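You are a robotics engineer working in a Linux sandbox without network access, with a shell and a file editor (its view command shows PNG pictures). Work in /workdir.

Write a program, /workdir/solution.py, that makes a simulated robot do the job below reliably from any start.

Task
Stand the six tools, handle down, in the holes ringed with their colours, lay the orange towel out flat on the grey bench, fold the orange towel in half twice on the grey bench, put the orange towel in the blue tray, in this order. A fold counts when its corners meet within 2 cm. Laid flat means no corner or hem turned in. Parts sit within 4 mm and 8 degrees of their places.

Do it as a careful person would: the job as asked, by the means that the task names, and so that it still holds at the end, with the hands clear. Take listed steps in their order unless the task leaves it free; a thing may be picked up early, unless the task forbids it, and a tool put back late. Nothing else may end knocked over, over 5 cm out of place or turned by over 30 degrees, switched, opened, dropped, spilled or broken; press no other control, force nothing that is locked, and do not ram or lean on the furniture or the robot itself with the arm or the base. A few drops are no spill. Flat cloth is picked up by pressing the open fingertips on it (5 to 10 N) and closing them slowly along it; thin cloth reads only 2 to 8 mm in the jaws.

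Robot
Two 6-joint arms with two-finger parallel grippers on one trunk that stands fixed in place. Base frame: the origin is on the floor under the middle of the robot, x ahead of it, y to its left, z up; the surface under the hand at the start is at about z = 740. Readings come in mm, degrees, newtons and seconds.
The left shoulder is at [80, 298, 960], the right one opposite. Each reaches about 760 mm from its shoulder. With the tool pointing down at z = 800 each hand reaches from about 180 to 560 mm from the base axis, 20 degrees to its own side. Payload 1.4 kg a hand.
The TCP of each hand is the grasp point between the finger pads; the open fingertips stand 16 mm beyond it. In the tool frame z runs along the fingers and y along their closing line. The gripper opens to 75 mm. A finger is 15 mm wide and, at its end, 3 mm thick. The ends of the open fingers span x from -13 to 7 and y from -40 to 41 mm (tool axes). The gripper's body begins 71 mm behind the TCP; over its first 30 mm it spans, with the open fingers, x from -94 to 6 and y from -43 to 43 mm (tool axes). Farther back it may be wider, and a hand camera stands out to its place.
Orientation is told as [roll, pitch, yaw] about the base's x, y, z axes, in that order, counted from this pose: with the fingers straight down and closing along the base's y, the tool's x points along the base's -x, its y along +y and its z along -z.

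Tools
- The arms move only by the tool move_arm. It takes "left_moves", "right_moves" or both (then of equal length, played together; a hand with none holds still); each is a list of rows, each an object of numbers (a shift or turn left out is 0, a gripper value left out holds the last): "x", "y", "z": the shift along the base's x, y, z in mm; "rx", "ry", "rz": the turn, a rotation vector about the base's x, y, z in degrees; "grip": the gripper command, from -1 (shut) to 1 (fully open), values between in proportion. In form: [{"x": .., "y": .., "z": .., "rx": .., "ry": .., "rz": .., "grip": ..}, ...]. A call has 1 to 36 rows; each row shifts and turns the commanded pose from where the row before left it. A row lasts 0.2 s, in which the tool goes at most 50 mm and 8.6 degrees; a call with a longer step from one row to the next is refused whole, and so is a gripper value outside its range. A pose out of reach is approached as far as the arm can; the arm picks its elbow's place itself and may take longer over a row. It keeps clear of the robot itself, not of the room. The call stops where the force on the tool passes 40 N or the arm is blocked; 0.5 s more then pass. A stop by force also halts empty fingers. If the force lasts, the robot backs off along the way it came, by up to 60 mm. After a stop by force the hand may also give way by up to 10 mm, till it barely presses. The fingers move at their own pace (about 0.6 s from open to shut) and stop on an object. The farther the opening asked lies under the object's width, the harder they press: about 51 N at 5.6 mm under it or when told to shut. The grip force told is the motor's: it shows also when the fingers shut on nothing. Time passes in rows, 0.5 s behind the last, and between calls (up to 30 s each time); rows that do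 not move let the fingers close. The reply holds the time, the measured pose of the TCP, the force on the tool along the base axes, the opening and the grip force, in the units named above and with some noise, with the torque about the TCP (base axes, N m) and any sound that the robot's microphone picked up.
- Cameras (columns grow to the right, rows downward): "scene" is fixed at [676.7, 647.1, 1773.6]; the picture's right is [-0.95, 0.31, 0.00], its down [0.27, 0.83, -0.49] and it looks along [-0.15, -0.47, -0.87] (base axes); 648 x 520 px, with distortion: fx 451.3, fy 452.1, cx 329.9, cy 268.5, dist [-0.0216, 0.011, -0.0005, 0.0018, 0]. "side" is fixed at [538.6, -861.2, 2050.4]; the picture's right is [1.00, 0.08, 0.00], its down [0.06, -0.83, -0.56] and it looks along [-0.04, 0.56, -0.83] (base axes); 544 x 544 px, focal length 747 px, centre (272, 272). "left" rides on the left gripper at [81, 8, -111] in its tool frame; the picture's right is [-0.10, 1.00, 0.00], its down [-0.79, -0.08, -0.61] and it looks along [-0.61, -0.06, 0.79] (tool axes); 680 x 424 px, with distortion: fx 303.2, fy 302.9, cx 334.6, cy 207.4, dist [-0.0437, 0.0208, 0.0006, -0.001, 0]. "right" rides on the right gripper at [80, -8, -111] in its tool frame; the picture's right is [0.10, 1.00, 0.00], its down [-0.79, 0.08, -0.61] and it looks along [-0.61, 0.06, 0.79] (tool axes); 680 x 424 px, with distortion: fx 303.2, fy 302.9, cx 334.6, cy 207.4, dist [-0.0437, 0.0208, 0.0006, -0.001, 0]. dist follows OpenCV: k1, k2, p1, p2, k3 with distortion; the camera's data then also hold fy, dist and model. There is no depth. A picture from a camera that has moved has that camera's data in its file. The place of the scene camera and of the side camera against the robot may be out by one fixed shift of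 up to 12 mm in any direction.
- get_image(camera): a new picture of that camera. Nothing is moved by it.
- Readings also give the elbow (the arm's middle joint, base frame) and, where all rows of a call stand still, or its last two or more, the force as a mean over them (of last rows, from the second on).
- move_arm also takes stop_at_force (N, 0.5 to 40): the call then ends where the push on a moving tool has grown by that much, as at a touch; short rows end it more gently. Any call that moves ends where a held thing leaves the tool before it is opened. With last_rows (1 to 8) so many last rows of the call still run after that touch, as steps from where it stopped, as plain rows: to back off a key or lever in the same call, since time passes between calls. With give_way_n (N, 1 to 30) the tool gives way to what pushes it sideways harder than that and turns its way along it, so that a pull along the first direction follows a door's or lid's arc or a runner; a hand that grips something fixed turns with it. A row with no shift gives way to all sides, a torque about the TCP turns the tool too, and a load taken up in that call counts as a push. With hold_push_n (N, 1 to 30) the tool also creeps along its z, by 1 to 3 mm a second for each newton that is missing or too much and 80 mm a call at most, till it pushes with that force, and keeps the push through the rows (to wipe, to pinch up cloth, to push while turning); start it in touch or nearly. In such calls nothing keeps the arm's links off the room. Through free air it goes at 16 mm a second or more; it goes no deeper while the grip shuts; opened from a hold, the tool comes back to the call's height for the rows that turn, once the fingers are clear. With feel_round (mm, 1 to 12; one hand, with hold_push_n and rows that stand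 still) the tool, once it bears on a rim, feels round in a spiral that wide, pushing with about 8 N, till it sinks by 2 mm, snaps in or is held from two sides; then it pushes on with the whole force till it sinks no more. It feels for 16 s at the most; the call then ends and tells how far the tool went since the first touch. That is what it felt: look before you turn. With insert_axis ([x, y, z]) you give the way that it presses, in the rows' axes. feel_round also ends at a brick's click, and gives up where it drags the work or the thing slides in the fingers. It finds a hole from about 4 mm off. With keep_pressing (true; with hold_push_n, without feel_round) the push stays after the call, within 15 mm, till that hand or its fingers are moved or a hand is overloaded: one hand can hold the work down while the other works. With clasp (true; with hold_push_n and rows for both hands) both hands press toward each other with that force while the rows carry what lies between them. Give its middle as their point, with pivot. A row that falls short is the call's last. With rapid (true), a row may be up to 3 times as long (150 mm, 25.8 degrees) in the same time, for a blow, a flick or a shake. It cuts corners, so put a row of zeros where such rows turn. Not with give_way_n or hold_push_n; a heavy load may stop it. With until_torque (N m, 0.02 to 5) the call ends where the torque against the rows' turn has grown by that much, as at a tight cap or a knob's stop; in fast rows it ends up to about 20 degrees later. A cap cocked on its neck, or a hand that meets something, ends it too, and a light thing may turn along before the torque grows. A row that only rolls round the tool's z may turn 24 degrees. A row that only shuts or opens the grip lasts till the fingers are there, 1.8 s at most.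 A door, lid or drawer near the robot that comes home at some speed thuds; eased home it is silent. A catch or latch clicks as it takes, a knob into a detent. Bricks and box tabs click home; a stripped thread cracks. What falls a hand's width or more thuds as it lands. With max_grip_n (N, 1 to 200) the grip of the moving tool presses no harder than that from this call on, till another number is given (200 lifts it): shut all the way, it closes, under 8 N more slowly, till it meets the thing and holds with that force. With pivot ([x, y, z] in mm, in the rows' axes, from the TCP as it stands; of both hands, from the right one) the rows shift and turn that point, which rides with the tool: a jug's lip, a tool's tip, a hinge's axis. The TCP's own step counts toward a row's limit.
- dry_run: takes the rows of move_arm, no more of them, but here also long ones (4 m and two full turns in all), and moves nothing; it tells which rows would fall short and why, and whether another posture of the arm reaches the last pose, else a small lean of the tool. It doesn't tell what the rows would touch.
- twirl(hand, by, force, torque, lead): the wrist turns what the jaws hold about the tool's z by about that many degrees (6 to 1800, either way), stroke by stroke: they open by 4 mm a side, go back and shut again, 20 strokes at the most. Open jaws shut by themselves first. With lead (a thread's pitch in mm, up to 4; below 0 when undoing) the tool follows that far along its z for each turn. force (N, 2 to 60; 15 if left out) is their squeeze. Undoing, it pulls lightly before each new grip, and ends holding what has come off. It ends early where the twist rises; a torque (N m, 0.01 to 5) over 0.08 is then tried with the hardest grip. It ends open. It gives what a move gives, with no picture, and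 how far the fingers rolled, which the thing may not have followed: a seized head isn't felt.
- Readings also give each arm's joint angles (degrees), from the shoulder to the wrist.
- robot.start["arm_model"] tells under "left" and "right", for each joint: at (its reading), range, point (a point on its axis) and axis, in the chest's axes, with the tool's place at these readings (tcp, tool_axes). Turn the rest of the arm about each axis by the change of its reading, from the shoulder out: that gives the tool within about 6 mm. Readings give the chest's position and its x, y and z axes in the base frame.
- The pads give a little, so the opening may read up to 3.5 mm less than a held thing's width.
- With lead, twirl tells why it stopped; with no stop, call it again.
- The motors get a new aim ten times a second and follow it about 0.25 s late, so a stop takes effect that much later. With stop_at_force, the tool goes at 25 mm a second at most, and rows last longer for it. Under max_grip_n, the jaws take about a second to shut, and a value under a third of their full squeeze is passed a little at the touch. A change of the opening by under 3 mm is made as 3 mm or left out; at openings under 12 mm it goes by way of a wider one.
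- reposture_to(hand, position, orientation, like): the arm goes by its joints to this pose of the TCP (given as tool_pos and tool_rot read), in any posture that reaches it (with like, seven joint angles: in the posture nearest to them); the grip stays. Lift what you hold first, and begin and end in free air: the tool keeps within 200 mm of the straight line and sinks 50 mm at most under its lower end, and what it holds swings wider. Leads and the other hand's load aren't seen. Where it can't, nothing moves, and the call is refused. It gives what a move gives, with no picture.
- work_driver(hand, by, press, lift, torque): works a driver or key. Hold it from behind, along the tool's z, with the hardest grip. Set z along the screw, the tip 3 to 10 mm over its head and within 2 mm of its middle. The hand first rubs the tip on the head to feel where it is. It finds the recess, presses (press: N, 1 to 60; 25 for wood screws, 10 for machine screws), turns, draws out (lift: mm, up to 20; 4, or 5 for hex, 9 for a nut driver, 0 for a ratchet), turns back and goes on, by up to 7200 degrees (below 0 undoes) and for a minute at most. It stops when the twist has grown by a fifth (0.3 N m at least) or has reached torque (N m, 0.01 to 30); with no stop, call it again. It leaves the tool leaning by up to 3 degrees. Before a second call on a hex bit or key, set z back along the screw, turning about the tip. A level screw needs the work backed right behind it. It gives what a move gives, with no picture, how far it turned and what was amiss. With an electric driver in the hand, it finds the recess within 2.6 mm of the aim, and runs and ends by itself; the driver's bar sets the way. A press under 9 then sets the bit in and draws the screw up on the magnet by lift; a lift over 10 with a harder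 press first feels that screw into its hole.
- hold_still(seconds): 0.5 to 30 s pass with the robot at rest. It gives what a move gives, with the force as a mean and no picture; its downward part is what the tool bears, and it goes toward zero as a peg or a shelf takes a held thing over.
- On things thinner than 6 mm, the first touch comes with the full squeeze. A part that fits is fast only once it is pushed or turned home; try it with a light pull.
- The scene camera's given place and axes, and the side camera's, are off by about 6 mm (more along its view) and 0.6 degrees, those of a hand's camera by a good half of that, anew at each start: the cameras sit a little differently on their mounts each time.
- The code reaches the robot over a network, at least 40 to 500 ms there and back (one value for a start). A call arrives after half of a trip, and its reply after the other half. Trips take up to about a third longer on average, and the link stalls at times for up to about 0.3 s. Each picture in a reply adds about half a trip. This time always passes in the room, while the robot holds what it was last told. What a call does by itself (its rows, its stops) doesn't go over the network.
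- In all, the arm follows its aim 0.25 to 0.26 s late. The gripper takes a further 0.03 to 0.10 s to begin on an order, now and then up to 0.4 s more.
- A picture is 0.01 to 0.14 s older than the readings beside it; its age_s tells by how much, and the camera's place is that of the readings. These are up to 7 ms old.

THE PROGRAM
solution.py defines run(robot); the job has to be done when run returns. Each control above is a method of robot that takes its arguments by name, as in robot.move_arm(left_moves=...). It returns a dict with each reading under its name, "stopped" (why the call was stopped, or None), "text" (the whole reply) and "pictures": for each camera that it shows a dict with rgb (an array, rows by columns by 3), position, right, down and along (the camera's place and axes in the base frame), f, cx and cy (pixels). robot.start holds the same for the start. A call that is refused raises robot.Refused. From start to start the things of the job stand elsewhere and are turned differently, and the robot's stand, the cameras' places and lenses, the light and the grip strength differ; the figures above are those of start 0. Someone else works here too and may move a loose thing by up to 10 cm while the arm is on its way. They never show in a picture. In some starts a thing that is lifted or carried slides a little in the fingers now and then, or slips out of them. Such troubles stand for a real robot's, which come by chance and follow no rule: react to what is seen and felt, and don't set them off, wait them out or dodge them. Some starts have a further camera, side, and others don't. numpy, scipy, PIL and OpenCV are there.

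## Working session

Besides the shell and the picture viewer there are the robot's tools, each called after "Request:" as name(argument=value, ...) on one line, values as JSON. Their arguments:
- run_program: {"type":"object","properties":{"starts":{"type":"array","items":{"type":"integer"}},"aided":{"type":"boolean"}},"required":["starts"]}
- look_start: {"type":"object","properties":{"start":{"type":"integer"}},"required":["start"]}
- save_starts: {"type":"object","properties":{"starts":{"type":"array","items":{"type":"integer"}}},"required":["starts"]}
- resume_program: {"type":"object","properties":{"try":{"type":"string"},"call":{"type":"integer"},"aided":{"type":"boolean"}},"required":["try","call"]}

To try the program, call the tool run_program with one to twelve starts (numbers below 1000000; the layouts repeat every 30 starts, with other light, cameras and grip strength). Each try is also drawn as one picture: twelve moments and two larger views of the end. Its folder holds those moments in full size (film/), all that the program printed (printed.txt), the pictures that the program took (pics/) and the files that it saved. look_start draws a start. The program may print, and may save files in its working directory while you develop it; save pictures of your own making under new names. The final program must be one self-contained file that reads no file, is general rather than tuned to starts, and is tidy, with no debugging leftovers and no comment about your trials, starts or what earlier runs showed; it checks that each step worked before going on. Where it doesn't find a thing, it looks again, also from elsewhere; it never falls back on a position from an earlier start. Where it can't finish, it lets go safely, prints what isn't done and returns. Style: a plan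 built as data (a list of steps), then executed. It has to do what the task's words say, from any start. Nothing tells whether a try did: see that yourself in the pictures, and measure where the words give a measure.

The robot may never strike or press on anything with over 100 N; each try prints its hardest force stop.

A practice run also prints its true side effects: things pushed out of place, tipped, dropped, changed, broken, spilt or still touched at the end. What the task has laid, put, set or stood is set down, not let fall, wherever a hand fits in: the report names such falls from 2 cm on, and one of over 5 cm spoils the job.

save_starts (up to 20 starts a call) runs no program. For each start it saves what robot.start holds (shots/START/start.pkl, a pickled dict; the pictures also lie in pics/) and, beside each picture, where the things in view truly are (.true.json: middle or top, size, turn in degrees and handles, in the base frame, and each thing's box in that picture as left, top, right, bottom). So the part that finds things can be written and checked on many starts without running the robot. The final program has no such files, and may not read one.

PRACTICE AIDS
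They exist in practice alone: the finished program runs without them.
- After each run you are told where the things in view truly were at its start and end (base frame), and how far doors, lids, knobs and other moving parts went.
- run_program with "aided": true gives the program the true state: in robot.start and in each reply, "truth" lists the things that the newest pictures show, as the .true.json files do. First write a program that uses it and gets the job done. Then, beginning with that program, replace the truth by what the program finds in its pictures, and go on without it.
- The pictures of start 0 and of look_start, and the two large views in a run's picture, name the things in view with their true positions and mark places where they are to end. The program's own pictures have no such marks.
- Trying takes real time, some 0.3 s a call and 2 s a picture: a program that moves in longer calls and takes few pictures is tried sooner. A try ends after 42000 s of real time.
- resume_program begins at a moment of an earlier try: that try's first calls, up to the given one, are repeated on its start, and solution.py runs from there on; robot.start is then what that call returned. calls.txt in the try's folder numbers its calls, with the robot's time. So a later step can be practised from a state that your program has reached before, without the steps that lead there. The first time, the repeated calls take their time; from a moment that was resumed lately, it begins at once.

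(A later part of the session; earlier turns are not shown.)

```bash
cd /workdir; cat dev/src/65_reach.py dev/src/70_cloth.py dev/src/72_tray.py
```

```text
# ---------------------------------------------------------------- choosing poses and ways that are clear

ROOM_WANTED, SLACK_WANTED = 9.0, 7.0


def tips_at(point, R):
    """The pose in which the ends of the fingers are at this point, with their lowest corner at its height."""
    return point - 16 * R[:, 2] + 7 * abs(R[2, 0]) * UP, R


def tips_of(pose):
    return pose[0] - tips_at(np.zeros(3), pose[1])[0]


def yaw_of(R):
    """The heading that the hand has once it is set upright."""
    return wrap(heading((swing_onto(R[:, 2], -UP) @ R)[:, 1]) - 90)


def cheapest(scene, arm, options, opening, other, lifts=(0,), but=None):
    """The cost and pose of the best of the options (cost, pose); want of reach or room, at each of the lifts, adds to the cost."""
    best = (np.inf, None)
    for cost, pose in sorted(options, key=lambda option: option[0]):
        if cost >= best[0]:
            break
        cost += 10 * max(SLACK_WANTED - min(arm.slack(raised(pose, lift)) for lift in lifts), 0) ** 1.5 + 6 * max(abs(arm.joints_for(pose)[4]) - 55, 0)
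        if cost < best[0]:
            cost += 6 * max(ROOM_WANTED - min(scene.room(arm, raised(pose, lift), opening, other, but) for lift in lifts), 0) ** 1.5
            best = min(best, (cost, pose), key=lambda b: b[0])
    return best


def nearest_pose(scene, arm, point, R, opening, other=None, last=None):
    """The cost and pose with the fingertips at the point that is turned least from R, and from the last one, yet in reach and clear."""
    out, options = heading(point - arm_base(arm.side)), []
    for lean in range(-16, 90, 8):
        for roll in (0, -15, 15, -30, 30):
            tilt = turn(roll * along(out)) @ turn(-lean * along(out + 90))
            for swerve in range(-90, 91, 15):
                axes = tilt @ rz(swerve) @ R
                change = 0 if last is None else np.degrees(np.arccos(np.clip((np.trace(axes @ last.T) - 1) / 2, -1, 1)))
                options.append((abs(swerve) + 0.5 * abs(lean) + 0.8 * abs(roll) + 0.3 * change, tips_at(point, axes)))
    return cheapest(scene, arm, options, opening, other)


def free_pose(scene, arm, *wish):
    cost, pose = nearest_pose(scene, arm, *wish)
    if cost > 400:
        raise Failure('the %s hand has no room or reach there' % arm.name)
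    return pose


def holds_cloth(arm):
    return 1.0 < arm.width < 22


def find_way(scene, goals, openings):
    """The room to spare and the waypoints of a way that is high and wide enough to be clear."""
    rig = scene.rig
    widths = {arm: max(arm.width, openings.get(arm, 0)) for arm in goals}
    best = (-np.inf, None)
    for height, apart in ((70, 0), (70, 50), (130, 0), (130, 60), (200, 0), (200, 100), (270, 0), (270, 140)):
        paths = {arm: [] for arm in goals}
        for arm, goal in goals.items():
            other = rig.other(arm)
            for pose, beside in ((arm.pose, other.pose), (goal, goals.get(other, other.pose))):
                tips = tips_of(pose)
                away = apart * along(heading(tips - tips_of(beside))) * (length(tips - tips_of(beside)) < 350)
                paths[arm].append(nearest_pose(scene, arm, at_height(tips + away, max(tips[2], BENCH + height)), pose[1], widths[arm])[1])
            paths[arm].append(goal)
        poses = {arm: [forward(arm.side, arm.true_joints(q)) for q in track] for arm, track in rig.tracks(paths, 160, straight=False).items()}
        rooms = [min(scene.room(arm, poses[arm][k], widths[arm], poses[rig.other(arm)][k] if len(goals) > 1 else rig.other(arm).pose) for arm in goals)
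                 for k in range(len(next(iter(poses.values()))))]
        best = max(best, (min(rooms) - min(rooms[0], rooms[-1], 2 * ROOM_WANTED), paths), key=lambda b: b[0])
        if best[0] > -3:
            break
    LOG('   travel', height, apart, best[0], min(rooms))
    return best


def travel(scene, goals, openings=None, rest=3):
    """Takes hands to their goals; if there is no clear way, empty hands first go to their rest, one after the other."""
    rig, openings = scene.rig, openings or {}
    spare, paths = find_way(scene, goals, openings)
    idle = [arm for arm in rig.arms.values() if not holds_cloth(arm)]
    while spare < -12 and idle:
        ways = {arm: find_way(scene, {arm: rest_pose(arm)}, {}) for arm in idle}
        arm = max(idle, key=lambda arm: ways[arm][0])
        idle.remove(arm)
        rig.move(ways[arm][1], straight=False, rest=2)
        spare, paths = find_way(scene, goals, openings)
    if spare < -25:
        raise Failure('there is no clear way for the arms')
    if not rig.move(paths, straight=False, openings=openings, rest=rest) or rest and any(length(arm.pose[0] - goal[0]) > 70 for arm, goal in goals.items()):
        raise Failure('an arm does not get through')


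def free_poses(scene, places, last):
    """Free poses for hands that are to be at their places at the same time; last gives both hands' poses before."""
    poses = dict(last)
    for checked in (False, True) if len(places) > 1 else (True,):
        for arm, place in places.items():
            poses[arm] = free_pose(scene, arm, *place, arm.width, poses[scene.rig.other(arm)] if checked else None, last[arm][1])
    return poses


def carry(scene, ways, speed=130.0, rest=1):
    """Takes the fingertips straight through points, each with the axes that the hand should have there."""
    rig = scene.rig
    last = {arm: arm.pose for arm in rig.arms.values()}
    ways = {arm: [(tips_of(arm.pose), arm.pose[1])] + way for arm, way in ways.items()}
    paths = {arm: [] for arm in ways}
    for k in range(1, len(next(iter(ways.values())))):
        steps = 1 + bool(speed) * int(max(max(length(way[k][0] - way[k - 1][0]) / 110, length(turn_of(way[k][1] @ way[k - 1][1].T)) / 40) for way in ways.values()))
        for share in np.arange(1, steps + 1) / steps:
            last = free_poses(scene, {arm: pose_between(way[k - 1], way[k], share) for arm, way in ways.items()}, last)
            for arm in ways:
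                paths[arm].append(last[arm])
    LOG('   carry', {arm.name[0]: ' '.join('%d/%d/%d/%d' % (yaw_of(p[1]), np.degrees(np.arccos(np.clip(-p[1][2, 2], -1, 1))), arm.slack(p), scene.room(arm, p, arm.width, paths[rig.other(arm)][k] if len(paths) > 1 else None)) for k, p in enumerate(path)) for arm, path in paths.items()})
    return rig.move(paths, speed, rest=rest)


# ---------------------------------------------------------------- handling cloth

TOWEL_LENGTH, TOWEL_WIDTH, LAYER = 408.0, 298.0, 6.0
# A tip is pinched along its middle line, with the outer finger on the bench beside it.
TIP_OPENING, TIP_DEPTH = 60.0, 47.0
SLIDE_REACH = 612.0


def pinch(rig, grips, opening, force=4.0):
    """Presses the open fingertips on the cloth, closes them slowly along it, and checks that they hold some.

    grips gives each arm's pose in touch with the bench, and how far the hand is to shift while it closes."""
    poses = {arm: pose for arm, (pose, _) in grips.items()}
    rig.move({arm: [raised(pose, 24)] for arm, pose in poses.items()}, speed=110, openings=dict.fromkeys(grips, opening), rest=2)
    rig.settle({arm: raised(pose, 24) for arm, pose in poses.items()}, 1.6, 16 * UP, (1, 1, 0.3), tries=3)
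    rig.move({arm: [raised(pose, 3)] for arm, pose in poses.items()}, speed=45, rest=1)
    LOG('  low', *[x for arm, pose in poses.items() for x in (tips_of(arm.pose) - tips_of(pose), arm.force)])
    for _ in range(3):
        widths = np.append(np.linspace(min(max(arm.width for arm in grips), opening), 13, 9), 0)
        aims = {}
        for arm, ((p, R), shift) in grips.items():
            track = [arm.joints_for((p + UP + shift * (1 - w / opening), R)) for w in np.append(widths[0], widths)]
            aims[arm] = [a + arm.lean_for(q, -(force + 0.3 * (k % 2)) * UP) for k, (a, q) in enumerate(zip(arm.aims(track), track))]
        if rig.play(aims, dict.fromkeys(grips, [None, None, *widths[1:]]), rest=3):
            break
    LOG('  shut', *[x for arm, (pose, shift) in grips.items() for x in (tips_of(arm.pose) - tips_of(pose) - shift, arm.force, arm.width)], CORNERS())
    check_holding(grips)


def slide(scene, strokes, force=1.5):
    """Presses the shut fingertips lightly on the cloth and slides them; strokes lists each hand's points, with the axes that it should have there."""
    rig, stages = scene.rig, []
    poses = {arm: tips_at(*strokes[arm][0]) if arm in strokes else arm.pose for arm in rig.arms.values()}
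    for places in zip(*strokes.values()):
        poses = free_poses(scene, dict(zip(strokes, places)), poses)
        stages.append({arm: poses[arm] for arm in strokes})
    LOG('   stages', {arm.name[0]: ' '.join('%d/%d/%d/%d' % (yaw_of(p[1]), np.degrees(np.arccos(np.clip(-p[1][2, 2], -1, 1))), arm.slack(p), scene.room(arm, p, 0, s.get(rig.other(arm)))) for s in stages for p in [s[arm]]) for arm in strokes})
    first, last = stages[0], stages[-1]
    travel(scene, {arm: raised(pose, 32) for arm, pose in first.items()}, dict.fromkeys(first, 0), rest=2)
    rig.settle({arm: raised(pose, 24) for arm, pose in first.items()}, 3.0, 16 * UP, (1, 1, 0.3), tries=2)
    rig.move({arm: [raised(pose, -2)] for arm, pose in first.items()}, speed=45, rest=3, push=-force * UP)
    LOG('  pressed', force, *[x for arm, pose in first.items() for x in (arm.name[0], tips_of(arm.pose) - tips_of(pose), arm.force)], CORNERS())
    offsets = {arm: tips_of(arm.pose) - tips_of(pose) for arm, pose in first.items()}
    leads = dict.fromkeys(first, np.zeros(3))
    for stage in stages[1:] + [last] * 5:
        rig.move({arm: [(p + offsets[arm] + leads[arm], R)] for arm, (p, R) in stage.items()}, speed=45, rest=2, push=-force * UP)
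        misses = {arm: at_height(tips_of(pose) + offsets[arm] - tips_of(arm.pose), 0) for arm, pose in stage.items()}
        LOG('  slid', *[x for arm in stage for x in (arm.name[0], 'miss', tips_of(stage[arm]) + offsets[arm] - tips_of(arm.pose), arm.force)], CORNERS())
        if stage is last:
            misses = {arm: miss for arm, miss in misses.items() if miss @ unit(strokes[arm][-1][0] - strokes[arm][-2][0]) > 3}
        if not misses:
            break
        leads.update({arm: leads[arm] + miss * min(1.2 if stage is last else 0.7, 9 / length(miss)) for arm, miss in misses.items()})
    rig.move({arm: [raised(arm.pose, 45)] for arm in first}, speed=80, rest=0)


def check_holding(arms):
    for arm in arms:
        if not holds_cloth(arm):
            raise Failure('the towel is not in the %s hand' % arm.name)


def carry_cloth(scene, ways, speed=130.0, rest=1):
    done = carry(scene, ways, speed, rest)
    check_holding(ways)
    if not done:
        raise Failure('the arms were stopped: %s' % scene.rig.stopped)


def draw(scene, ways, speed=130.0, rest=1):
    """Takes held tips through points, each given against the workplace with the heading in which the cloth runs from the hand."""
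    origin = at_height(scene.workplace, BENCH)
    carry_cloth(scene, {arm: [(origin + point, rz(inward) @ scene.holds[arm]) for point, inward in way] for arm, way in ways.items()}, speed, rest)


def let_go(scene, ways, opening):
    """Opens the hands while they take their first step, and moves them on; ways lists each hand's shifts from where it is."""
    rig = scene.rig
    poses = {arm: arm.pose for arm in ways}
    rig.move({arm: [(poses[arm][0] + way[0], poses[arm][1])] for arm, way in ways.items()}, speed=60, openings=dict.fromkeys(ways, opening), rest=3)
    carry(scene, {arm: [(tips_of(poses[arm]) + shift, poses[arm][1]) for shift in way[1:]] for arm, way in ways.items()}, speed=90, rest=0)


def tip_pose(scene, arm, tip):
    """The cost and pose for pinching a tip, best with the hand's front toward its own side of the cloth."""
    point = tip.point + (TIP_DEPTH - TIP_OPENING / 2) * along(tip.inward) + floor_under(scene, tip.point) * UP
    options = [(abs(wrap(swerve, 180)) + 30 * (swerve > 90) + 0.4 * abs(lean), tips_at(point, hand_axes(tip.inward + 90 * arm.side + swerve, lean)))
               for swerve in (*range(-50, 51, 10), *range(130, 231, 10)) for lean in (0, 8, 16, 22, 28, 33, 38, 43, -8, -16)]
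    return cheapest(scene, arm, options, TIP_OPENING, scene.rig.other(arm).pose, (0, 70))


def floor_under(scene, point):
    """The height above the bench of what lies under a point."""
    on_board = (abs(scene.board.to_local(point)[:2]) < BOARD_HALF).all()
    return BOARD_TOP if on_board else TRAY_FLOOR * (abs(scene.tray.to_local(point)[:2]) < TRAY_HALF).all()


def take_tip(scene, arm, tip):
    """Looks at a tip from close by, pinches it and lifts it a little; tells whether it was a clean corner."""
    def pose_for(tip):
        cost, pose = tip_pose(scene, arm, tip)
        if cost > 160:
            raise Failure('the %s hand cannot get at the towel' % arm.name)
        return pose

    for _ in range(3):
        travel(scene, {arm: raised(pose_for(tip), 70)}, {arm: TIP_OPENING}, rest=4)
        if tip.flaw == SHAPELESS:
            break
        view = look(scene, arm.name)
        DUMP('tip', [view])
        footprint, sought = towel_footprint([view]), tip
        tip = footprint.tip_near(sought.point, 35) or footprint.end_toward(sought.inward + 180, sought.point)
        LOG('  tip', arm.name, *sought, 'seen', *tip, CORNERS())
        if length(tip.point - sought.point) < 40:
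            break
    pose = pose_for(tip)
    if length(turn_of(pose[1] @ arm.pose[1].T)) > 25:
        travel(scene, {arm: raised(pose, 70)}, rest=0)
    pinch(scene.rig, {arm: (pose, 8 * along(tip.inward))}, TIP_OPENING, 2.5 if tip.flaw == SHAPELESS else 4.0)
    scene.holds[arm] = hand_axes(90 * arm.side + wrap(yaw_of(pose[1]) - tip.inward + 90, 180))
    carry_cloth(scene, {arm: [(tips_of(pose) + 45 * UP + 20 * along(tip.inward), pose[1])]}, rest=0)
    return tip.flaw < 0.3 and arm.width < 5.6


def put_down(scene, arms):
    """Lowers what these hands hold onto the free bench, or failing that where they are, and lets go."""
    rig, arms = scene.rig, [arm for arm in arms if holds_cloth(arm)]
    if not arms:
        return
    both = all(map(holds_cloth, rig.arms.values()))
    ways = {}
    for arm in arms:
        tips = tips_of(arm.pose)
        place = at_height(scene.workplace + [np.clip(tips[0] - scene.workplace[0], 40 if both else 150, 260), 135 * arm.side * both], BENCH + 30)
        ways[arm] = [(at_height(place, max(tips[2], BENCH + 90)), arm.pose[1]), (place, hand_axes(yaw_of(arm.pose[1])))]
    try:
        if not both:
            travel(scene, {rig.other(arms[0]): rest_pose(rig.other(arms[0]))}, rest=0)
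        carry(scene, ways, speed=110)
        let_go(scene, dict.fromkeys(arms, [8 * UP, 110 * UP]), 45)
    except Failure as failure:
        LOG('TROUBLE put down', failure)
        drops = {arm: next((drop for drop in range(5, 500, 5) if scene.room(arm, raised(arm.pose, -drop), 45) < 20), 5) - 5 for arm in arms}
        rig.move({arm: [raised(arm.pose, -drop)] for arm, drop in drops.items()}, speed=80)
        rig.grip(arms, [45] * 3)


# ---------------------------------------------------------------- making room between the board and the tray

WALL_OPENING = 40.0


def find_tray(scene, views):
    """Finds the tray in the views or, failing that, from several places of the right hand."""
    for xy in ((450, -320), (330, -300), (560, -330), (450, -150), (450, -480), None):
        if fit_tray(scene, views):
            return
        views = [look(scene, 'right')] if xy and look_at(scene.rig, scene.rig.right, at_height(xy, BENCH), 430) else []
    raise Failure('the tray is not in view')


def wall_grip(scene, goal, towel):
    """The hand's pose, in the tray's frame, that takes a wall clear of the towel and can take it to the goal."""
    tray, arm, options = scene.tray, scene.rig.right, []
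    for normal, (out, half) in zip((0, 90, 180, 270), (TRAY_HALF, TRAY_HALF[::-1]) * 2):
        for s in np.arange(-120, 121, 20):
            point = (out - TRAY_WALL / 2) * along(normal) + s * along(normal + 90)
            near_towel = (length(towel.cells - tray.to_base(point)[:2]) < 45).any()
            options += [(0.15 * abs(s) + 0.6 * abs(lean) + 15 * (normal % 180 == 0) + 100 * near_towel, tips_at(point + 13 * UP, hand_axes(normal + yaw, lean)))
                        for yaw in (-90, 90) for lean in (0, 10, 20, 30, -10) if abs(s) < half - 25]
    for _, grip in sorted(options, key=lambda option: option[0]):
        poses = [raised(chain(frame, grip), lift) for frame in (tray.pose, goal) for lift in (0, 70)]
        if all(arm.slack(pose) > SLACK_WANTED for pose in poses) and all(scene.room(arm, pose, WALL_OPENING, but=tray) > 12 for pose in poses):
            return grip
    raise Failure('the hand cannot get at the tray')


def shift_tray(scene, goal, towel):
    """Slides the tray by its wall to the goal."""
    rig, arm, before = scene.rig, scene.rig.right, scene.tray.pose
    grip = wall_grip(scene, goal, towel)
    travel(scene, {arm: raised(scene.tray.placed(grip), 70)}, {arm: WALL_OPENING}, rest=4)
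    view = look(scene, 'right')
    DUMP('wall', [view])
    if not fit_tray(scene, [view]) or length(scene.tray.pose[0] - before[0]) > 20:
        raise Failure('the tray has moved')
    tray = scene.tray
    rig.move({arm: [raised(tray.placed(grip), 30)]}, speed=90, rest=2)
    rig.settle({arm: raised(tray.placed(grip), 30)}, 2.5, tries=2)
    rig.move({arm: [tray.placed(grip)]}, speed=50, rest=2)
    rig.grip([arm], [26, 13, 0], rest=2)
    LOG('  wall', arm.width, grip[0], goal[0], arm.force)
    if 0.8 < arm.width < 9:
        held = chain(undo(arm.pose), tray.pose)
        rig.move({arm: [raised(chain(goal, undo(held)), 2)]}, speed=60, rest=3)
        moved = chain(arm.pose, held)
        scene.tray = Tray(level_pose(moved[0], heading(moved[1][:, 0])))
        scene.tray_moved += np.append(moved[0][:2] - tray.pose[0][:2], wrap(scene.tray.yaw - tray.yaw))
    let_go(scene, {arm: [2 * UP, 70 * UP]}, 30)


def plan_workplace(scene):
    """Chooses where the towel is to lie; returns where the tray has to go for that, or None."""
    board, tray = scene.board.to_base(board_outline()), scene.tray
    left, right = min(board[:, 1].min(), scene.stand.to_base(box_corners((STAND_X - 27, -110, 0), (STAND_X + 27, 110, 0)))[:, 1].min()), tray.corners[:, 1].max()
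    half = TOWEL_WIDTH / 2
    y = min(left - half - 28, max(right + half + 62, 0))
    scene.workplace = np.array([np.clip(min(board[:, 0].min(), tray.corners[:, 0].min()) + 8, 245, 272), y])
    LOG('workplace', scene.workplace, left, right)
    if right > y - half - 45:
        return level_pose((tray.pose[0][0], min(y - half - 62 - TRAY_HALF[1], tray.pose[0][1])), 0)
    return None


def make_room(scene):
    """Sees to it that the towel has room to lie flat; returns fresh views of the bench."""
    rig = scene.rig
    for _ in range(4):
        views = overview(scene, [rig.left, rig.right])
        DUMP('over', views)
        find_tray(scene, views[1:3])
        goal = plan_workplace(scene)
        if goal is None:
            return views
        try:
            shift_tray(scene, goal, towel_footprint(views))
        except Failure as failure:
            LOG('TROUBLE', failure)
    raise Failure('the tray leaves no room for the towel')


def return_tray(scene):
    """Puts the tray back if it had to make much room."""
    rig = scene.rig
    for _ in range(4):
        if length(scene.tray_moved[:2]) < 20 and abs(scene.tray_moved[2]) < 10:
            return
        views = overview(scene, [rig.right])
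        find_tray(scene, views[:2])
        try:
            shift_tray(scene, level_pose(scene.tray.pose[0][:2] - scene.tray_moved[:2], scene.tray.yaw - scene.tray_moved[2]), towel_footprint(views, BENCH + 15))
        except Failure as failure:
            LOG('TROUBLE', failure)
    raise Failure('the tray is not back in its place')
```

```bash
cd /workdir; cat dev/src/68_finding.py dev/src/74_flatten.py
```

```text
# ---------------------------------------------------------------- finding the towel and the tray

WHOLE_BENCH = (130, -640), (900, 480)
Tip = namedtuple('Tip', 'point inward flaw')
ROUNDED, SHAPELESS = 0.8, 1.0  # the flaws of a mere end of the outline, and of a place within it
BALL = np.vstack([box_corners(-np.ones(3), np.ones(3)) * 0.66, 1.15 * np.eye(3), -1.15 * np.eye(3)])


def disc(radius):
    return cv2.getStructuringElement(cv2.MORPH_ELLIPSE, (2 * int(radius) + 1,) * 2)


def grown(mask, radius):
    return cv2.dilate(mask.astype(np.uint8), disc(radius)) > 0


def largest_patch(mask):
    count, labels, stats, _ = cv2.connectedComponentsWithStats(mask.astype(np.uint8))
    return labels == 1 + stats[1:, cv2.CC_STAT_AREA].argmax() if count > 1 else mask


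def over_area(view, low, high):
    """The pixels whose rays come down on this part of the bench."""
    height, width = view.free.shape
    ground = view.on_level(4.0 * np.stack(np.meshgrid(np.arange(width // 4), np.arange(height // 4)), -1) + 2, BENCH)[..., :2]
    inside = ((ground > low) & (ground < high)).all(-1)
    return (cv2.resize(inside.astype(np.uint8), (width, height), interpolation=cv2.INTER_NEAREST) > 0) & (view.free > 0)


def patches_like(core, amount, least, floor, alike, area):
    """The patches that reach into the area and have the least share of the core's amount of colour, against what lies around the core."""
    if core.sum() < 120:
        return np.zeros_like(core)
    full, around = np.median(amount[core]), max(np.percentile(amount[grown(core, 20) & ~grown(core, 4)], 35), floor)
    mask = (amount > around + least * (full - around)) & alike
    mask = cv2.morphologyEx(cv2.morphologyEx(mask.astype(np.uint8), cv2.MORPH_OPEN, disc(1)), cv2.MORPH_CLOSE, disc(2))
    count, labels = cv2.connectedComponents(mask)
    strong = np.bincount(labels[area & (amount > 0.7 * full)], minlength=count)
    return (strong[labels] > 25 + 0.03 * np.bincount(labels.ravel())[labels]) & (mask > 0)


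def mark_things(view):
    """Notes in the view which pixels show the towel and which the tray."""
    red, green, blue = cv2.GaussianBlur(view.rgb.astype(np.float32), (0, 0), 0.7).transpose(2, 0, 1)
    warmth, redness = (red - blue) / (red + green + blue + 15), (red - green) / (red - blue + 1e-3)
    area = over_area(view, (190, -420), (820, 330))
    core = largest_patch(~grown(~(area & (warmth > 0.27) & (red > 45) & (abs(redness - 0.66) < 0.13)), 2))
    shade = np.median(redness[core]) if core.any() else 0
    view.towel = patches_like(core, warmth, 0.36, -0.03, (redness > shade - 0.11) & (redness < shade + 0.32), area)
    area = over_area(view, WHOLE_BENCH[0], (900, 100))
    view.tray = patches_like(largest_patch(area & (warmth < -0.13) & (abs(redness - 0.45) < 0.25)), -warmth, 0.28, -0.08, abs(redness - 0.45) < 0.5, area)


def look(scene, name):
    """A view with the towel and the tray marked in it, and all but the tray that may stand before them hidden."""
    view = scene.rig.look(name)
    beside_fingers = view.free > 0
    middle, half = np.array(PLATFORM)
    parts = [box_corners((-60, y, 793), (middle[0] + half[0] + 6, y + 110, 868)) for y in range(-440, 440, 110)]
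    for arm in scene.rig.arms.values():
        centres, radii = body_of(arm.side, arm.pose, arm.width)
        balls = [centre + (radius + 8) * BALL for centre, radius in zip([arm_base(arm.side), *centres[:9]], [50, *radii[:9]])]
        parts += [np.vstack(pair) for pair in zip(balls, balls[1:])]
        if arm.name != name:
            hand = gripper_parts(arm.width) + [box_corners((-30, -10, -190), (90, 10, -125))]
            parts += [(arm.pose[0] + part[:, None] @ arm.pose[1].T + 7 * BALL).reshape(-1, 3) for part in hand]
    view.hide(parts)
    mark_things(view)
    view.hide([scene.stand.to_base(box_corners((STAND_X - 15, -100, 0), (STAND_X + 15, 100, STAND_TOP + TOOL_LENGTH - HOLE_DEPTH + 5)))])
    board = view.covered_by([scene.board.to_base(box_corners((-175, -115, 0), (175, 115, BOARD_TOP + 2))),
                             scene.board.to_base(box_corners((-174, -85, 0), (100, 85, 42))),
                             scene.stand.to_base(box_corners((STAND_X - 32, -109, 0), (STAND_X + 32, 109, STAND_TOP + 3)))])
    view.free[board & ~view.covered_by([scene.board.to_base(board_outline(5))])] = 0
    # the fingers and the board shine orange beside the towel, so only a wide patch on the board counts
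    wide = cv2.morphologyEx(view.towel.astype(np.uint8), cv2.MORPH_OPEN, disc(min(22 * view.focal[0] / length(view.pose[0] - scene.board.pose[0]), 30)))
    view.towel &= beside_fingers & (~board | (wide > 0))
    return view


def overview(scene, arms):
    """Views from the fixed cameras, and from these hands raised at their own sides."""
    middle = at_height(scene.workplace + [190, 0], BENCH)
    goals = {}
    for arm in arms:
        R = hand_axes(-62 * arm.side, 3)
        goals[arm] = middle - 500 * R @ unit([-0.54, 0, 0.84]) - R @ arm.mount()[0], R
    travel(scene, goals, dict.fromkeys(arms, FULL_OPENING), rest=4)
    return [look(scene, name) for name in [arm.name for arm in arms] + list(scene.rig.fixed)]


def rim_of(view, mask, other):
    """Pixel places on the mask's outline where nothing else stands before it."""
    contours = cv2.findContours(mask.astype(np.uint8), cv2.RETR_EXTERNAL, cv2.CHAIN_APPROX_NONE)[0]
    uv = np.vstack([np.zeros((0, 2), int)] + [contour[::2, 0] for contour in contours])
    clear = cv2.erode(((view.free > 0) & ~other).astype(np.uint8), disc(3), borderValue=0)
    return uv[clear[uv[:, 1], uv[:, 0]] > 0] + 0.5


def rectangle(middle, yaw, half):
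    """Corners, counter-clockwise from the one that is near and left at yaw 0."""
    return middle[:2] + np.array([[-1, 1], [-1, -1], [1, -1], [1, 1]]) * half @ rz(yaw)[:2, :2].T


def frame_yaw(corners):
    """The heading of a rectangle's sides, within a quarter turn of the base's x."""
    return wrap(heading(corners[2] + corners[3] - corners[0] - corners[1]), 180)


def sizes_of(corners):
    """The lengths of the near, right, far and left side."""
    return length(np.roll(corners, -1, 0) - corners)


def outside_sides(corners, points):
    """How far each point lies outside each side of a convex outline."""
    sides = unit(np.roll(corners, -1, 0) - corners)
    normals = sides[:, ::-1] * [1, -1]
    return points[..., :2] @ normals.T - (corners * normals).sum(1)


def fit_slab(rims, corners, heights, firmness):
    """Fits the four corners of a slab that lies on the bench to its rims, given as pairs of a view and pixel places.

    heights gives its height at each side, and firmness how well it keeps its shape.
    Also tells what length of each side was seen, and how much of the rims near it agrees."""
    grounds = [np.vstack([view.on_level(uv, BENCH + z)[:, :2] for view, uv in rims if len(uv)] + [np.zeros((0, 2))]) for z in (1, 31)]
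    first = corners - corners.mean(0)

    def misses(corners):
        low, high = (outside_sides(corners, ground) for ground in grounds)
        return np.minimum(low, low + (high - low) * (np.array(heights) - 1) / 30)

    def misfit(x, near, scale, guess):
        corners = x[3:].reshape(4, 2) + x[:2] + first @ rz(x[2])[:2, :2].T
        miss = misses(corners)[near].max(1) / scale
        return np.concatenate([np.sign(miss) * np.sqrt(np.log1p(miss ** 2)), (x[:3] - guess) / [25, 25, 8], x[3:] * firmness])

    x = np.concatenate([corners.mean(0), np.zeros(9)])
    guess = x[:3].copy()
    for scale in (10, 4, 2):
        near = abs(misses(corners).max(1)) < 4 * scale
        x = least_squares(misfit, x, args=(near, scale, guess), max_nfev=20).x
        corners = x[3:].reshape(4, 2) + x[:2] + first @ rz(x[2])[:2, :2].T
    miss = misses(corners)
    agree = abs(miss.max(1)) < 6
    seen = [8.0 * len(np.unique(grounds[0][agree & (miss.argmax(1) == k)] @ unit(corners[(k + 1) % 4] - corners[k]) // 8)) for k in range(4)]
    return corners, np.array(seen), agree.sum() / max((abs(miss.max(1)) < 45).sum(), 1)


def creases_in(view):
    """The pixels of the towel at which its shading changes sharply: at ridges, and at hems that lie on it."""
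    inner = cv2.erode((view.towel & (view.free > 0)).astype(np.uint8), disc(3), borderValue=0).astype(np.float32)
    level = np.log(view.rgb.astype(np.float32).sum(2) + 10)
    fine, coarse = (cv2.GaussianBlur(level * inner, (0, 0), s) / (cv2.GaussianBlur(inner, (0, 0), s) + 1e-6) for s in (1.5, 4.5))
    return abs(fine - coarse) * inner > 0.06


class Footprint:
    """Where on a level the views show a thing, and where they show that there is none of it.

    Unknown things may stand before the fixed cameras, so these count only where no hand sees the bench."""

    def __init__(self, views, masks, z):
        self.plan = plan = Plan(*WHOLE_BENCH, 2.0)
        shown, self.bare, self.creased, settled = np.zeros((4, *plan.shape), bool)
        for view, mask in sorted(zip(views, masks), key=lambda pair: pair[0].name not in SIDES):
            here = plan.lay(view, mask.astype(np.float32), z) > 0.5
            clear = plan.lay(view, view.free * ~grown(view.towel & ~mask, 2), z) > 0.99
            shown |= here
            if view.name in SIDES:
                self.creased |= plan.lay(view, creases_in(view).astype(np.float32), z) > 0.5
                self.bare |= clear & ~here
                settled |= clear
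            else:
                self.bare |= clear & ~here & ~settled
        covered = shown & ~self.bare
        self.covered = covered & largest_patch(grown(cv2.erode(covered.astype(np.uint8), disc(3)), 11))
        self.cells = plan.xy[self.covered]
        self.area = len(self.cells) * plan.cell ** 2

    def creased_within(self, corners, margin):
        """The creased area that lies more than the margin inside an outline."""
        return (outside_sides(corners, self.plan.xy[self.creased]).max(1) < -margin).sum() * self.plan.cell ** 2

    def lack_at(self, corners):
        """How far each corner lies out on the bare bench."""
        return cdist(corners, self.plan.xy[~self.bare]).min(1)

    def end_toward(self, outward, near=None):
        """The middle of the outline's end in a heading, as a tip; near restricts it to the surroundings of a point."""
        cells = self.cells if near is None else self.cells[length(self.cells - near[:2]) < 130]
        if len(cells) < 100:
            raise Failure('the towel is not in view')
        out = cells @ along(outward)[:2]
        middle = cells[out > out.max() - 14].mean(0)
        point = cells[(length(cells - middle) - 0.9 * out).argmin()]
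        return Tip(at_height(point, BENCH), heading(cells[length(cells - point) < 40].mean(0) - point), ROUNDED)

    def tip_near(self, point, within):
        return min((tip for tip in self.tips() if length(tip.point - point) < within), key=lambda tip: length(tip.point - point), default=None)

    def box(self):
        """The least rectangle about the thing, or None."""
        if len(self.cells) < 1000:
            return None
        middle, size, yaw = cv2.minAreaRect(self.cells.astype(np.float32))
        return rectangle(np.array(middle), wrap(yaw, 90), np.array(size if abs(wrap(yaw, 180)) < 45 else size[::-1]) / 2)

    def tips(self):
        """The outline's tips, each as its place, the heading into the cloth, and how unlike a free square corner it is."""
        plan, rim = self.plan, self.covered & grown(self.bare, 1)
        filled = self.covered + 0.5 * (~self.covered & ~self.bare)
        near, far = (cv2.filter2D(filled, -1, disc(r / plan.cell) / disc(r / plan.cell).sum()) for r in (20, 46))
        share = np.where(rim, near + far, 9) / 2
        found = []
        while share.min() < 0.41 and len(found) < 8:
            cell = np.unravel_index(share.argmin(), share.shape)
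            away = plan.xy - plan.xy[cell]
            distance = length(away)
            share[distance < 36] = 9
            tip = self.covered & (distance < 44)
            flaw = abs(near[cell] - 0.27) + abs(far[cell] - 0.26) + 0.4 * self.creased[tip].mean()
            if tip.sum() > 0.09 * (distance < 44).sum():
                found.append(Tip(at_height(plan.xy[cell], BENCH), heading(away[tip].mean(0)), flaw))
        return found


def towel_footprint(views, z=BENCH + 4):
    return Footprint(views, [view.towel for view in views], z)


def fit_towel(views, corners, heights, firmness=0.1):
    return fit_slab([(view, rim_of(view, view.towel, view.tray)) for view in views if view.name in SIDES], corners, heights, firmness)


def fit_tray(scene, views):
    """Takes the tray's place from the views if they show it; tells whether they do."""
    rims = [(view, rim_of(view, view.tray, view.towel)) for view in views]
    guesses = [(scene.tray.pose[0], scene.tray.yaw)] if scene.tray else []
    box = Footprint(views, [view.tray for view in views], BENCH + TRAY_TOP / 2).box()
    if box is not None:
        guesses += [(box.mean(0), heading(box[3] - box[0]) + quarter) for quarter in (0, 90)]
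    for middle, yaw in guesses:
        corners, seen, share = fit_slab(rims, rectangle(middle, yaw, TRAY_HALF), [TRAY_TOP] * 4, 0.6)
        LOG('   tray', ''.join(view.name[0] for view in views), corners.mean(0), heading(corners[3] - corners[0]), seen, share)
        if share > 0.65 and seen[::2].sum() > 70 and seen[1::2].sum() > 70:
            scene.tray = Tray(level_pose(corners.mean(0), frame_yaw(corners)))
            return True
    return False


# ---------------------------------------------------------------- laying the towel flat
# Hung by one corner, the towel shows the opposite one; held by both and trailed, it shows the other two.
# Held by a hem and trailed, it lays the opposite hem out clean. Places are given against the workplace.

EDGE_INSET = TIP_DEPTH / np.sqrt(2)
# Throws: how far out and how high the hands are, row by row. They swing the hanging towel out and drop it, so that its end cannot tuck under.
THROW_END = (168, 490), (202, 497), (278, 500), (320, 500), (318, 495), (280, 460), (247, 396), (220, 325), (197, 290)
THROW_FLAPS = (330, 290), (283, 275), (243, 252), (208, 220), (173, 187), (138, 155), (100, 120)
THROW_NEAR = (298, 422), (290, 431), (216, 427), (138, 434), (135, 435), (188, 371), (209, 297), (216, 236), (222, 213)
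THROW_FAR = (180, 420), (235, 426), (320, 432), (375, 430), (375, 420), (345, 385), (310, 315), (275, 245), (230, 195), (195, 170)
HEM_SPAN = 250.0  # between hands that hold a short hem taut by its corners


def pick_up(scene, footprint, layered):
    """Takes the towel by a tip or, if it is layered or that fails, by its upper layer; returns the hand that has it."""
    rig, middle = scene.rig, at_height(footprint.cells.mean(0), BENCH)
    ends = [footprint.end_toward(a) for a in range(0, 360, 45)] + footprint.tips()
    within = [Tip(end.point + 50 * along(end.inward), end.inward, SHAPELESS) for end in ends]
    for tips in [ends] * (not layered) + [within, [Tip(middle, a, SHAPELESS) for a in range(0, 360, 90)]]:
        options = [(tip_pose(scene, arm, tip)[0] + 400 * tip.flaw - 0.6 * length(tip.point - middle) + 60 * (arm is rig.left), arm, tip)
                   for tip in tips for arm in (rig.right, rig.left)]
        _, arm, tip = min(options, key=lambda option: option[0])
        try:
            take_tip(scene, arm, tip)
            return arm
        except Failure as failure:
            LOG('TROUBLE', failure, CORNERS())
            put_down(scene, [arm])
            travel(scene, {arm: rest_pose(arm)})
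    raise Failure('neither hand gets hold of the towel')


def throw(scene, ways, rows):
    """Plays a throw; ways turns its rows into the hands' ways."""
    draw(scene, ways(rows[:1]), speed=110, rest=6)
    LOG('  hang', *[arm.width for arm in scene.rig.arms.values()], CORNERS())
    t = _STATE['t']
    draw(scene, ways(rows[1:]), speed=None)
    LOG('  thrown', _STATE['t'] - t, len(rows), *[tips_of(arm.pose) - at_height(scene.workplace, BENCH) for arm in ways(rows)], CORNERS())


def side_by_side(scene, y, gap, inward, rows):
    """Both hands' ways through these distances and heights; the cloth runs from the right hand in the inward heading, and mirrored from the left."""
    return {arm: [((x, y + arm.side * gap / 2, height), -inward * arm.side) for x, height in rows] for arm in scene.rig.arms.values()}


def stretch(scene):
    """Lifts the towel with both hands and draws them apart until it is taut; returns how far apart they are then."""
    def span():
        return length(tips_of(scene.rig.left.pose) - tips_of(scene.rig.right.pose))

    draw(scene, side_by_side(scene, -25, np.clip(span(), 215, 380), 90, [(200, 200), (270, 300)]), rest=0)
    for gap in (285, 380, 470):
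        if gap > span() + 30:
            draw(scene, side_by_side(scene, -25, gap, 90, [(270, 300)]), speed=70, rest=2)
            LOG('  stretch', gap, span(), *[x for arm in scene.rig.arms.values() for x in (arm.width, arm.force)], CORNERS())
            if span() < gap - 18:
                break
    return span()


def trail(scene, arm):
    """Lets the towel hang from one hand and trails it on the bench; returns its end."""
    other, inward = scene.rig.other(arm), -40 * arm.side

    def ways(rows):
        return {arm: [(np.array([25, 170 * arm.side, height]) + out * along(inward), inward) for out, height in rows]}

    travel(scene, {other: rest_pose(other)}, rest=0)
    draw(scene, ways([(230, 250), (THROW_END[0][0], 440)]), speed=150, rest=0)
    throw(scene, ways, THROW_END)
    draw(scene, ways([(0, 190)]))
    views = overview(scene, [other])
    DUMP('trail', views)
    end = towel_footprint(views).end_toward(inward)
    LOG('  trail', tips_of(arm.pose), *end, length((end.point - tips_of(arm.pose))[:2]), CORNERS())
    return end


def take_diagonal(scene, footprint, layered):
    """Takes the towel by a tip, and then by its end, hand over hand, until they hold opposite corners; returns how far apart these are."""
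    arm = pick_up(scene, footprint, layered)
    for _ in range(3):
        other = scene.rig.other(arm)
        take_tip(scene, other, trail(scene, arm))
        span = stretch(scene)
        if span > 385:
            return span
        let_go(scene, {arm: [np.array([0, -10 * arm.side, 0]), np.array([0, 50 * arm.side, 50])]}, 50)
        arm = other
    raise Failure('the towel does not hang out')


def trade_corner(scene, span):
    """Trails the towel by its diagonal; the hand that is farther from the free corner then takes that one, which puts a short hem between the hands."""
    rig, middle = scene.rig, at_height((scene.workplace[0] + 240, 0), BENCH)
    throw(scene, partial(side_by_side, scene, -25, span - 8, 90), THROW_FLAPS)
    draw(scene, side_by_side(scene, -scene.workplace[1], span - 15, 90, [(25, 75)]), speed=110, rest=3)
    views = [look(scene, name) for name in [*SIDES, *rig.fixed]]
    DUMP('tips', views)
    footprint = towel_footprint(views)
    tips = [tip for tip in footprint.tips() if length(tip.point - middle) < 170] + [footprint.end_toward(0, middle)]
    tip = min(tips, key=lambda tip: 400 * tip.flaw - tip.point[0])
    arm = max(rig.arms.values(), key=lambda arm: length(tips_of(arm.pose) - tip.point))
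    LOG('  flaps', arm.name, [(t.point[:2].astype(int).tolist(), round(float(t.flaw), 2)) for t in tips], CORNERS())
    put_down(scene, [arm])
    take_tip(scene, arm, tip)


def near_hem(scene, footprint):
    """The left and the right tip of a short hem that lies toward the robot and in reach, or None."""
    rig, found = scene.rig, []
    tips = [tip for tip in footprint.tips() if tip.flaw < 0.4] + [footprint.end_toward(a) for a in (135, -135)]
    for left in tips:
        for right in tips:
            span, run = length(left.point - right.point), heading(right.point - left.point)
            angles = wrap(np.array([left.inward - run, run + 180 - right.inward]))
            if 235 < span < 325 and abs(wrap(run + 90)) < 40 and abs(angles - 45).max() < 40:
                cost = max(tip_pose(scene, rig.left, left)[0], tip_pose(scene, rig.right, right)[0])
                LOG('  hem', left.point, right.point, span, angles, left.flaw, right.flaw, cost, footprint.area)
                found += [(left.flaw + right.flaw + (abs(span - 292) + abs(angles - 45).sum()) / 100, left, right)] * bool(cost < 150)
    return min(found, key=lambda hem: hem[0])[1:] if found and footprint.area > 0.55 * TOWEL_LENGTH * TOWEL_WIDTH else None


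def lay_near(scene, inward):
    """Throws the towel toward the robot by the held hem, so that the other hem lies clean and near."""
    ways = partial(side_by_side, scene, -25, HEM_SPAN, inward)
    draw(scene, ways([(230, 200), (THROW_NEAR[0][0], 380)]), rest=0)
    throw(scene, ways, THROW_NEAR)
    draw(scene, ways([(335, 190), (335, 35)]))
    LOG('  AWAY', 2, scene.workplace, CORNERS())
    let_go(scene, dict.fromkeys(scene.rig.arms.values(), [8 * UP, 110 * UP]), 50)


def lay_far(scene):
    """Throws the towel out by the held hem, and draws it flat toward the robot."""
    ways = partial(side_by_side, scene, -4, HEM_SPAN, 20)
    draw(scene, ways([(171, 200), (THROW_FAR[0][0], 380)]), rest=0)
    throw(scene, ways, THROW_FAR)
    draw(scene, side_by_side(scene, -4, HEM_SPAN, 45, [(EDGE_INSET + 55, 45), (EDGE_INSET, 10)]), speed=90, rest=2)
    LOG('  TOWARD', 3, scene.workplace, CORNERS())
    let_go(scene, {arm: [np.array([-3, 3 * arm.side, 6]), np.array([-12, 12 * arm.side, 70])] for arm in scene.rig.arms.values()}, 40)


def smooth(scene):
    """Strokes that end of the spread towel outward which is farther from where it should lie."""
    rig, corners = scene.rig, scene.towel
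    shifts = rectangle(scene.workplace + [TOWEL_LENGTH / 2 - 2, 0], 0, (TOWEL_LENGTH / 2 + 8, TOWEL_WIDTH / 2 + 2)) - corners
    shifts[:, 0] = [min(shifts[0, 0], -3), min(shifts[1, 0], -3), max(shifts[2, 0], 3), max(shifts[3, 0], 3)]
    strokes = {}
    for arm, k in zip((rig.left, rig.right), max(([0, 1], [3, 2]), key=lambda end: length(shifts[end]).max())):
        inward, across = unit(corners[3 - k] - corners[k]), unit(corners[k ^ 1] - corners[k])
        points, shift = corners[k] + 35 * across + np.outer(np.arange(40, 200, 5), inward), shifts[k] * min(1, 65 / length(shifts[k]))
        point = points[(length(points + shift - arm_base(arm.side)[:2]) < SLIDE_REACH).argmax()]
        ends = [at_height(p, BENCH + LAYER) for p in (point, point + shift)]
        R = free_pose(scene, arm, max(ends, key=lambda p: length(p - arm_base(arm.side))), hand_axes(heading(ends[0] - arm_base(arm.side)) - 35 * arm.side), 0)[1]
        strokes[arm] = [(p, R) for p in ends]
    LOG('  SMOOTH', 'near' if k == 1 else 'far', *[x[0][:2] for s in strokes.values() for x in s], CORNERS())
    slide(scene, strokes)


def lies_flat(scene, views):
    """Whether the towel lies flat, and on the workplace."""
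    return lies_as(FLAT, scene, views) and length(scene.towel[:2].mean(0) - scene.workplace) < 35 and abs(frame_yaw(scene.towel)) < 6


def lay_flat(scene):
    """Spreads the towel out on the workplace, whatever state it is in.

    A spread towel is smoothed and a near hem is thrown out; if that does not do, the towel is turned end for end, and at last taken up anew."""
    arms, hems, strokes = list(scene.rig.arms.values()), 0, 0
    for _ in range(30):
        views = make_room(scene)
        if lies_flat(scene, views):
            return
        LOG('UNFLAT', REPORT())
        if _STATE['t'] > VAR.get('until', 1e9): break
        footprint = towel_footprint(views)
        strokes = strokes + 1 if strokes < 4 and lies_as(SPREAD, scene, views) and length(scene.towel[:2].mean(0) - scene.workplace) < 90 else 0
        try:
            if strokes:
                smooth(scene)
                continue
            hem = near_hem(scene, footprint) if hems < 7 else None
            hems = hems + 1 if hem else 0
            if not hem:
                scene.pickups += 1
                layered = scene.pickups % 3 != 1 and footprint.area < 0.62 * TOWEL_LENGTH * TOWEL_WIDTH
                trade_corner(scene, take_diagonal(scene, footprint, layered))
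                lay_near(scene, 160)
            elif all([take_tip(scene, arm, tip) for arm, tip in zip(arms, hem)]) and hems % 4:
                lay_far(scene)
            else:
                lay_near(scene, 20)
        except Failure as failure:
            print('Taking the towel up again: %s.' % failure)
            LOG('TROUBLE', failure, CORNERS())
            put_down(scene, arms)
    raise Failure('it does not come to lie flat')
```

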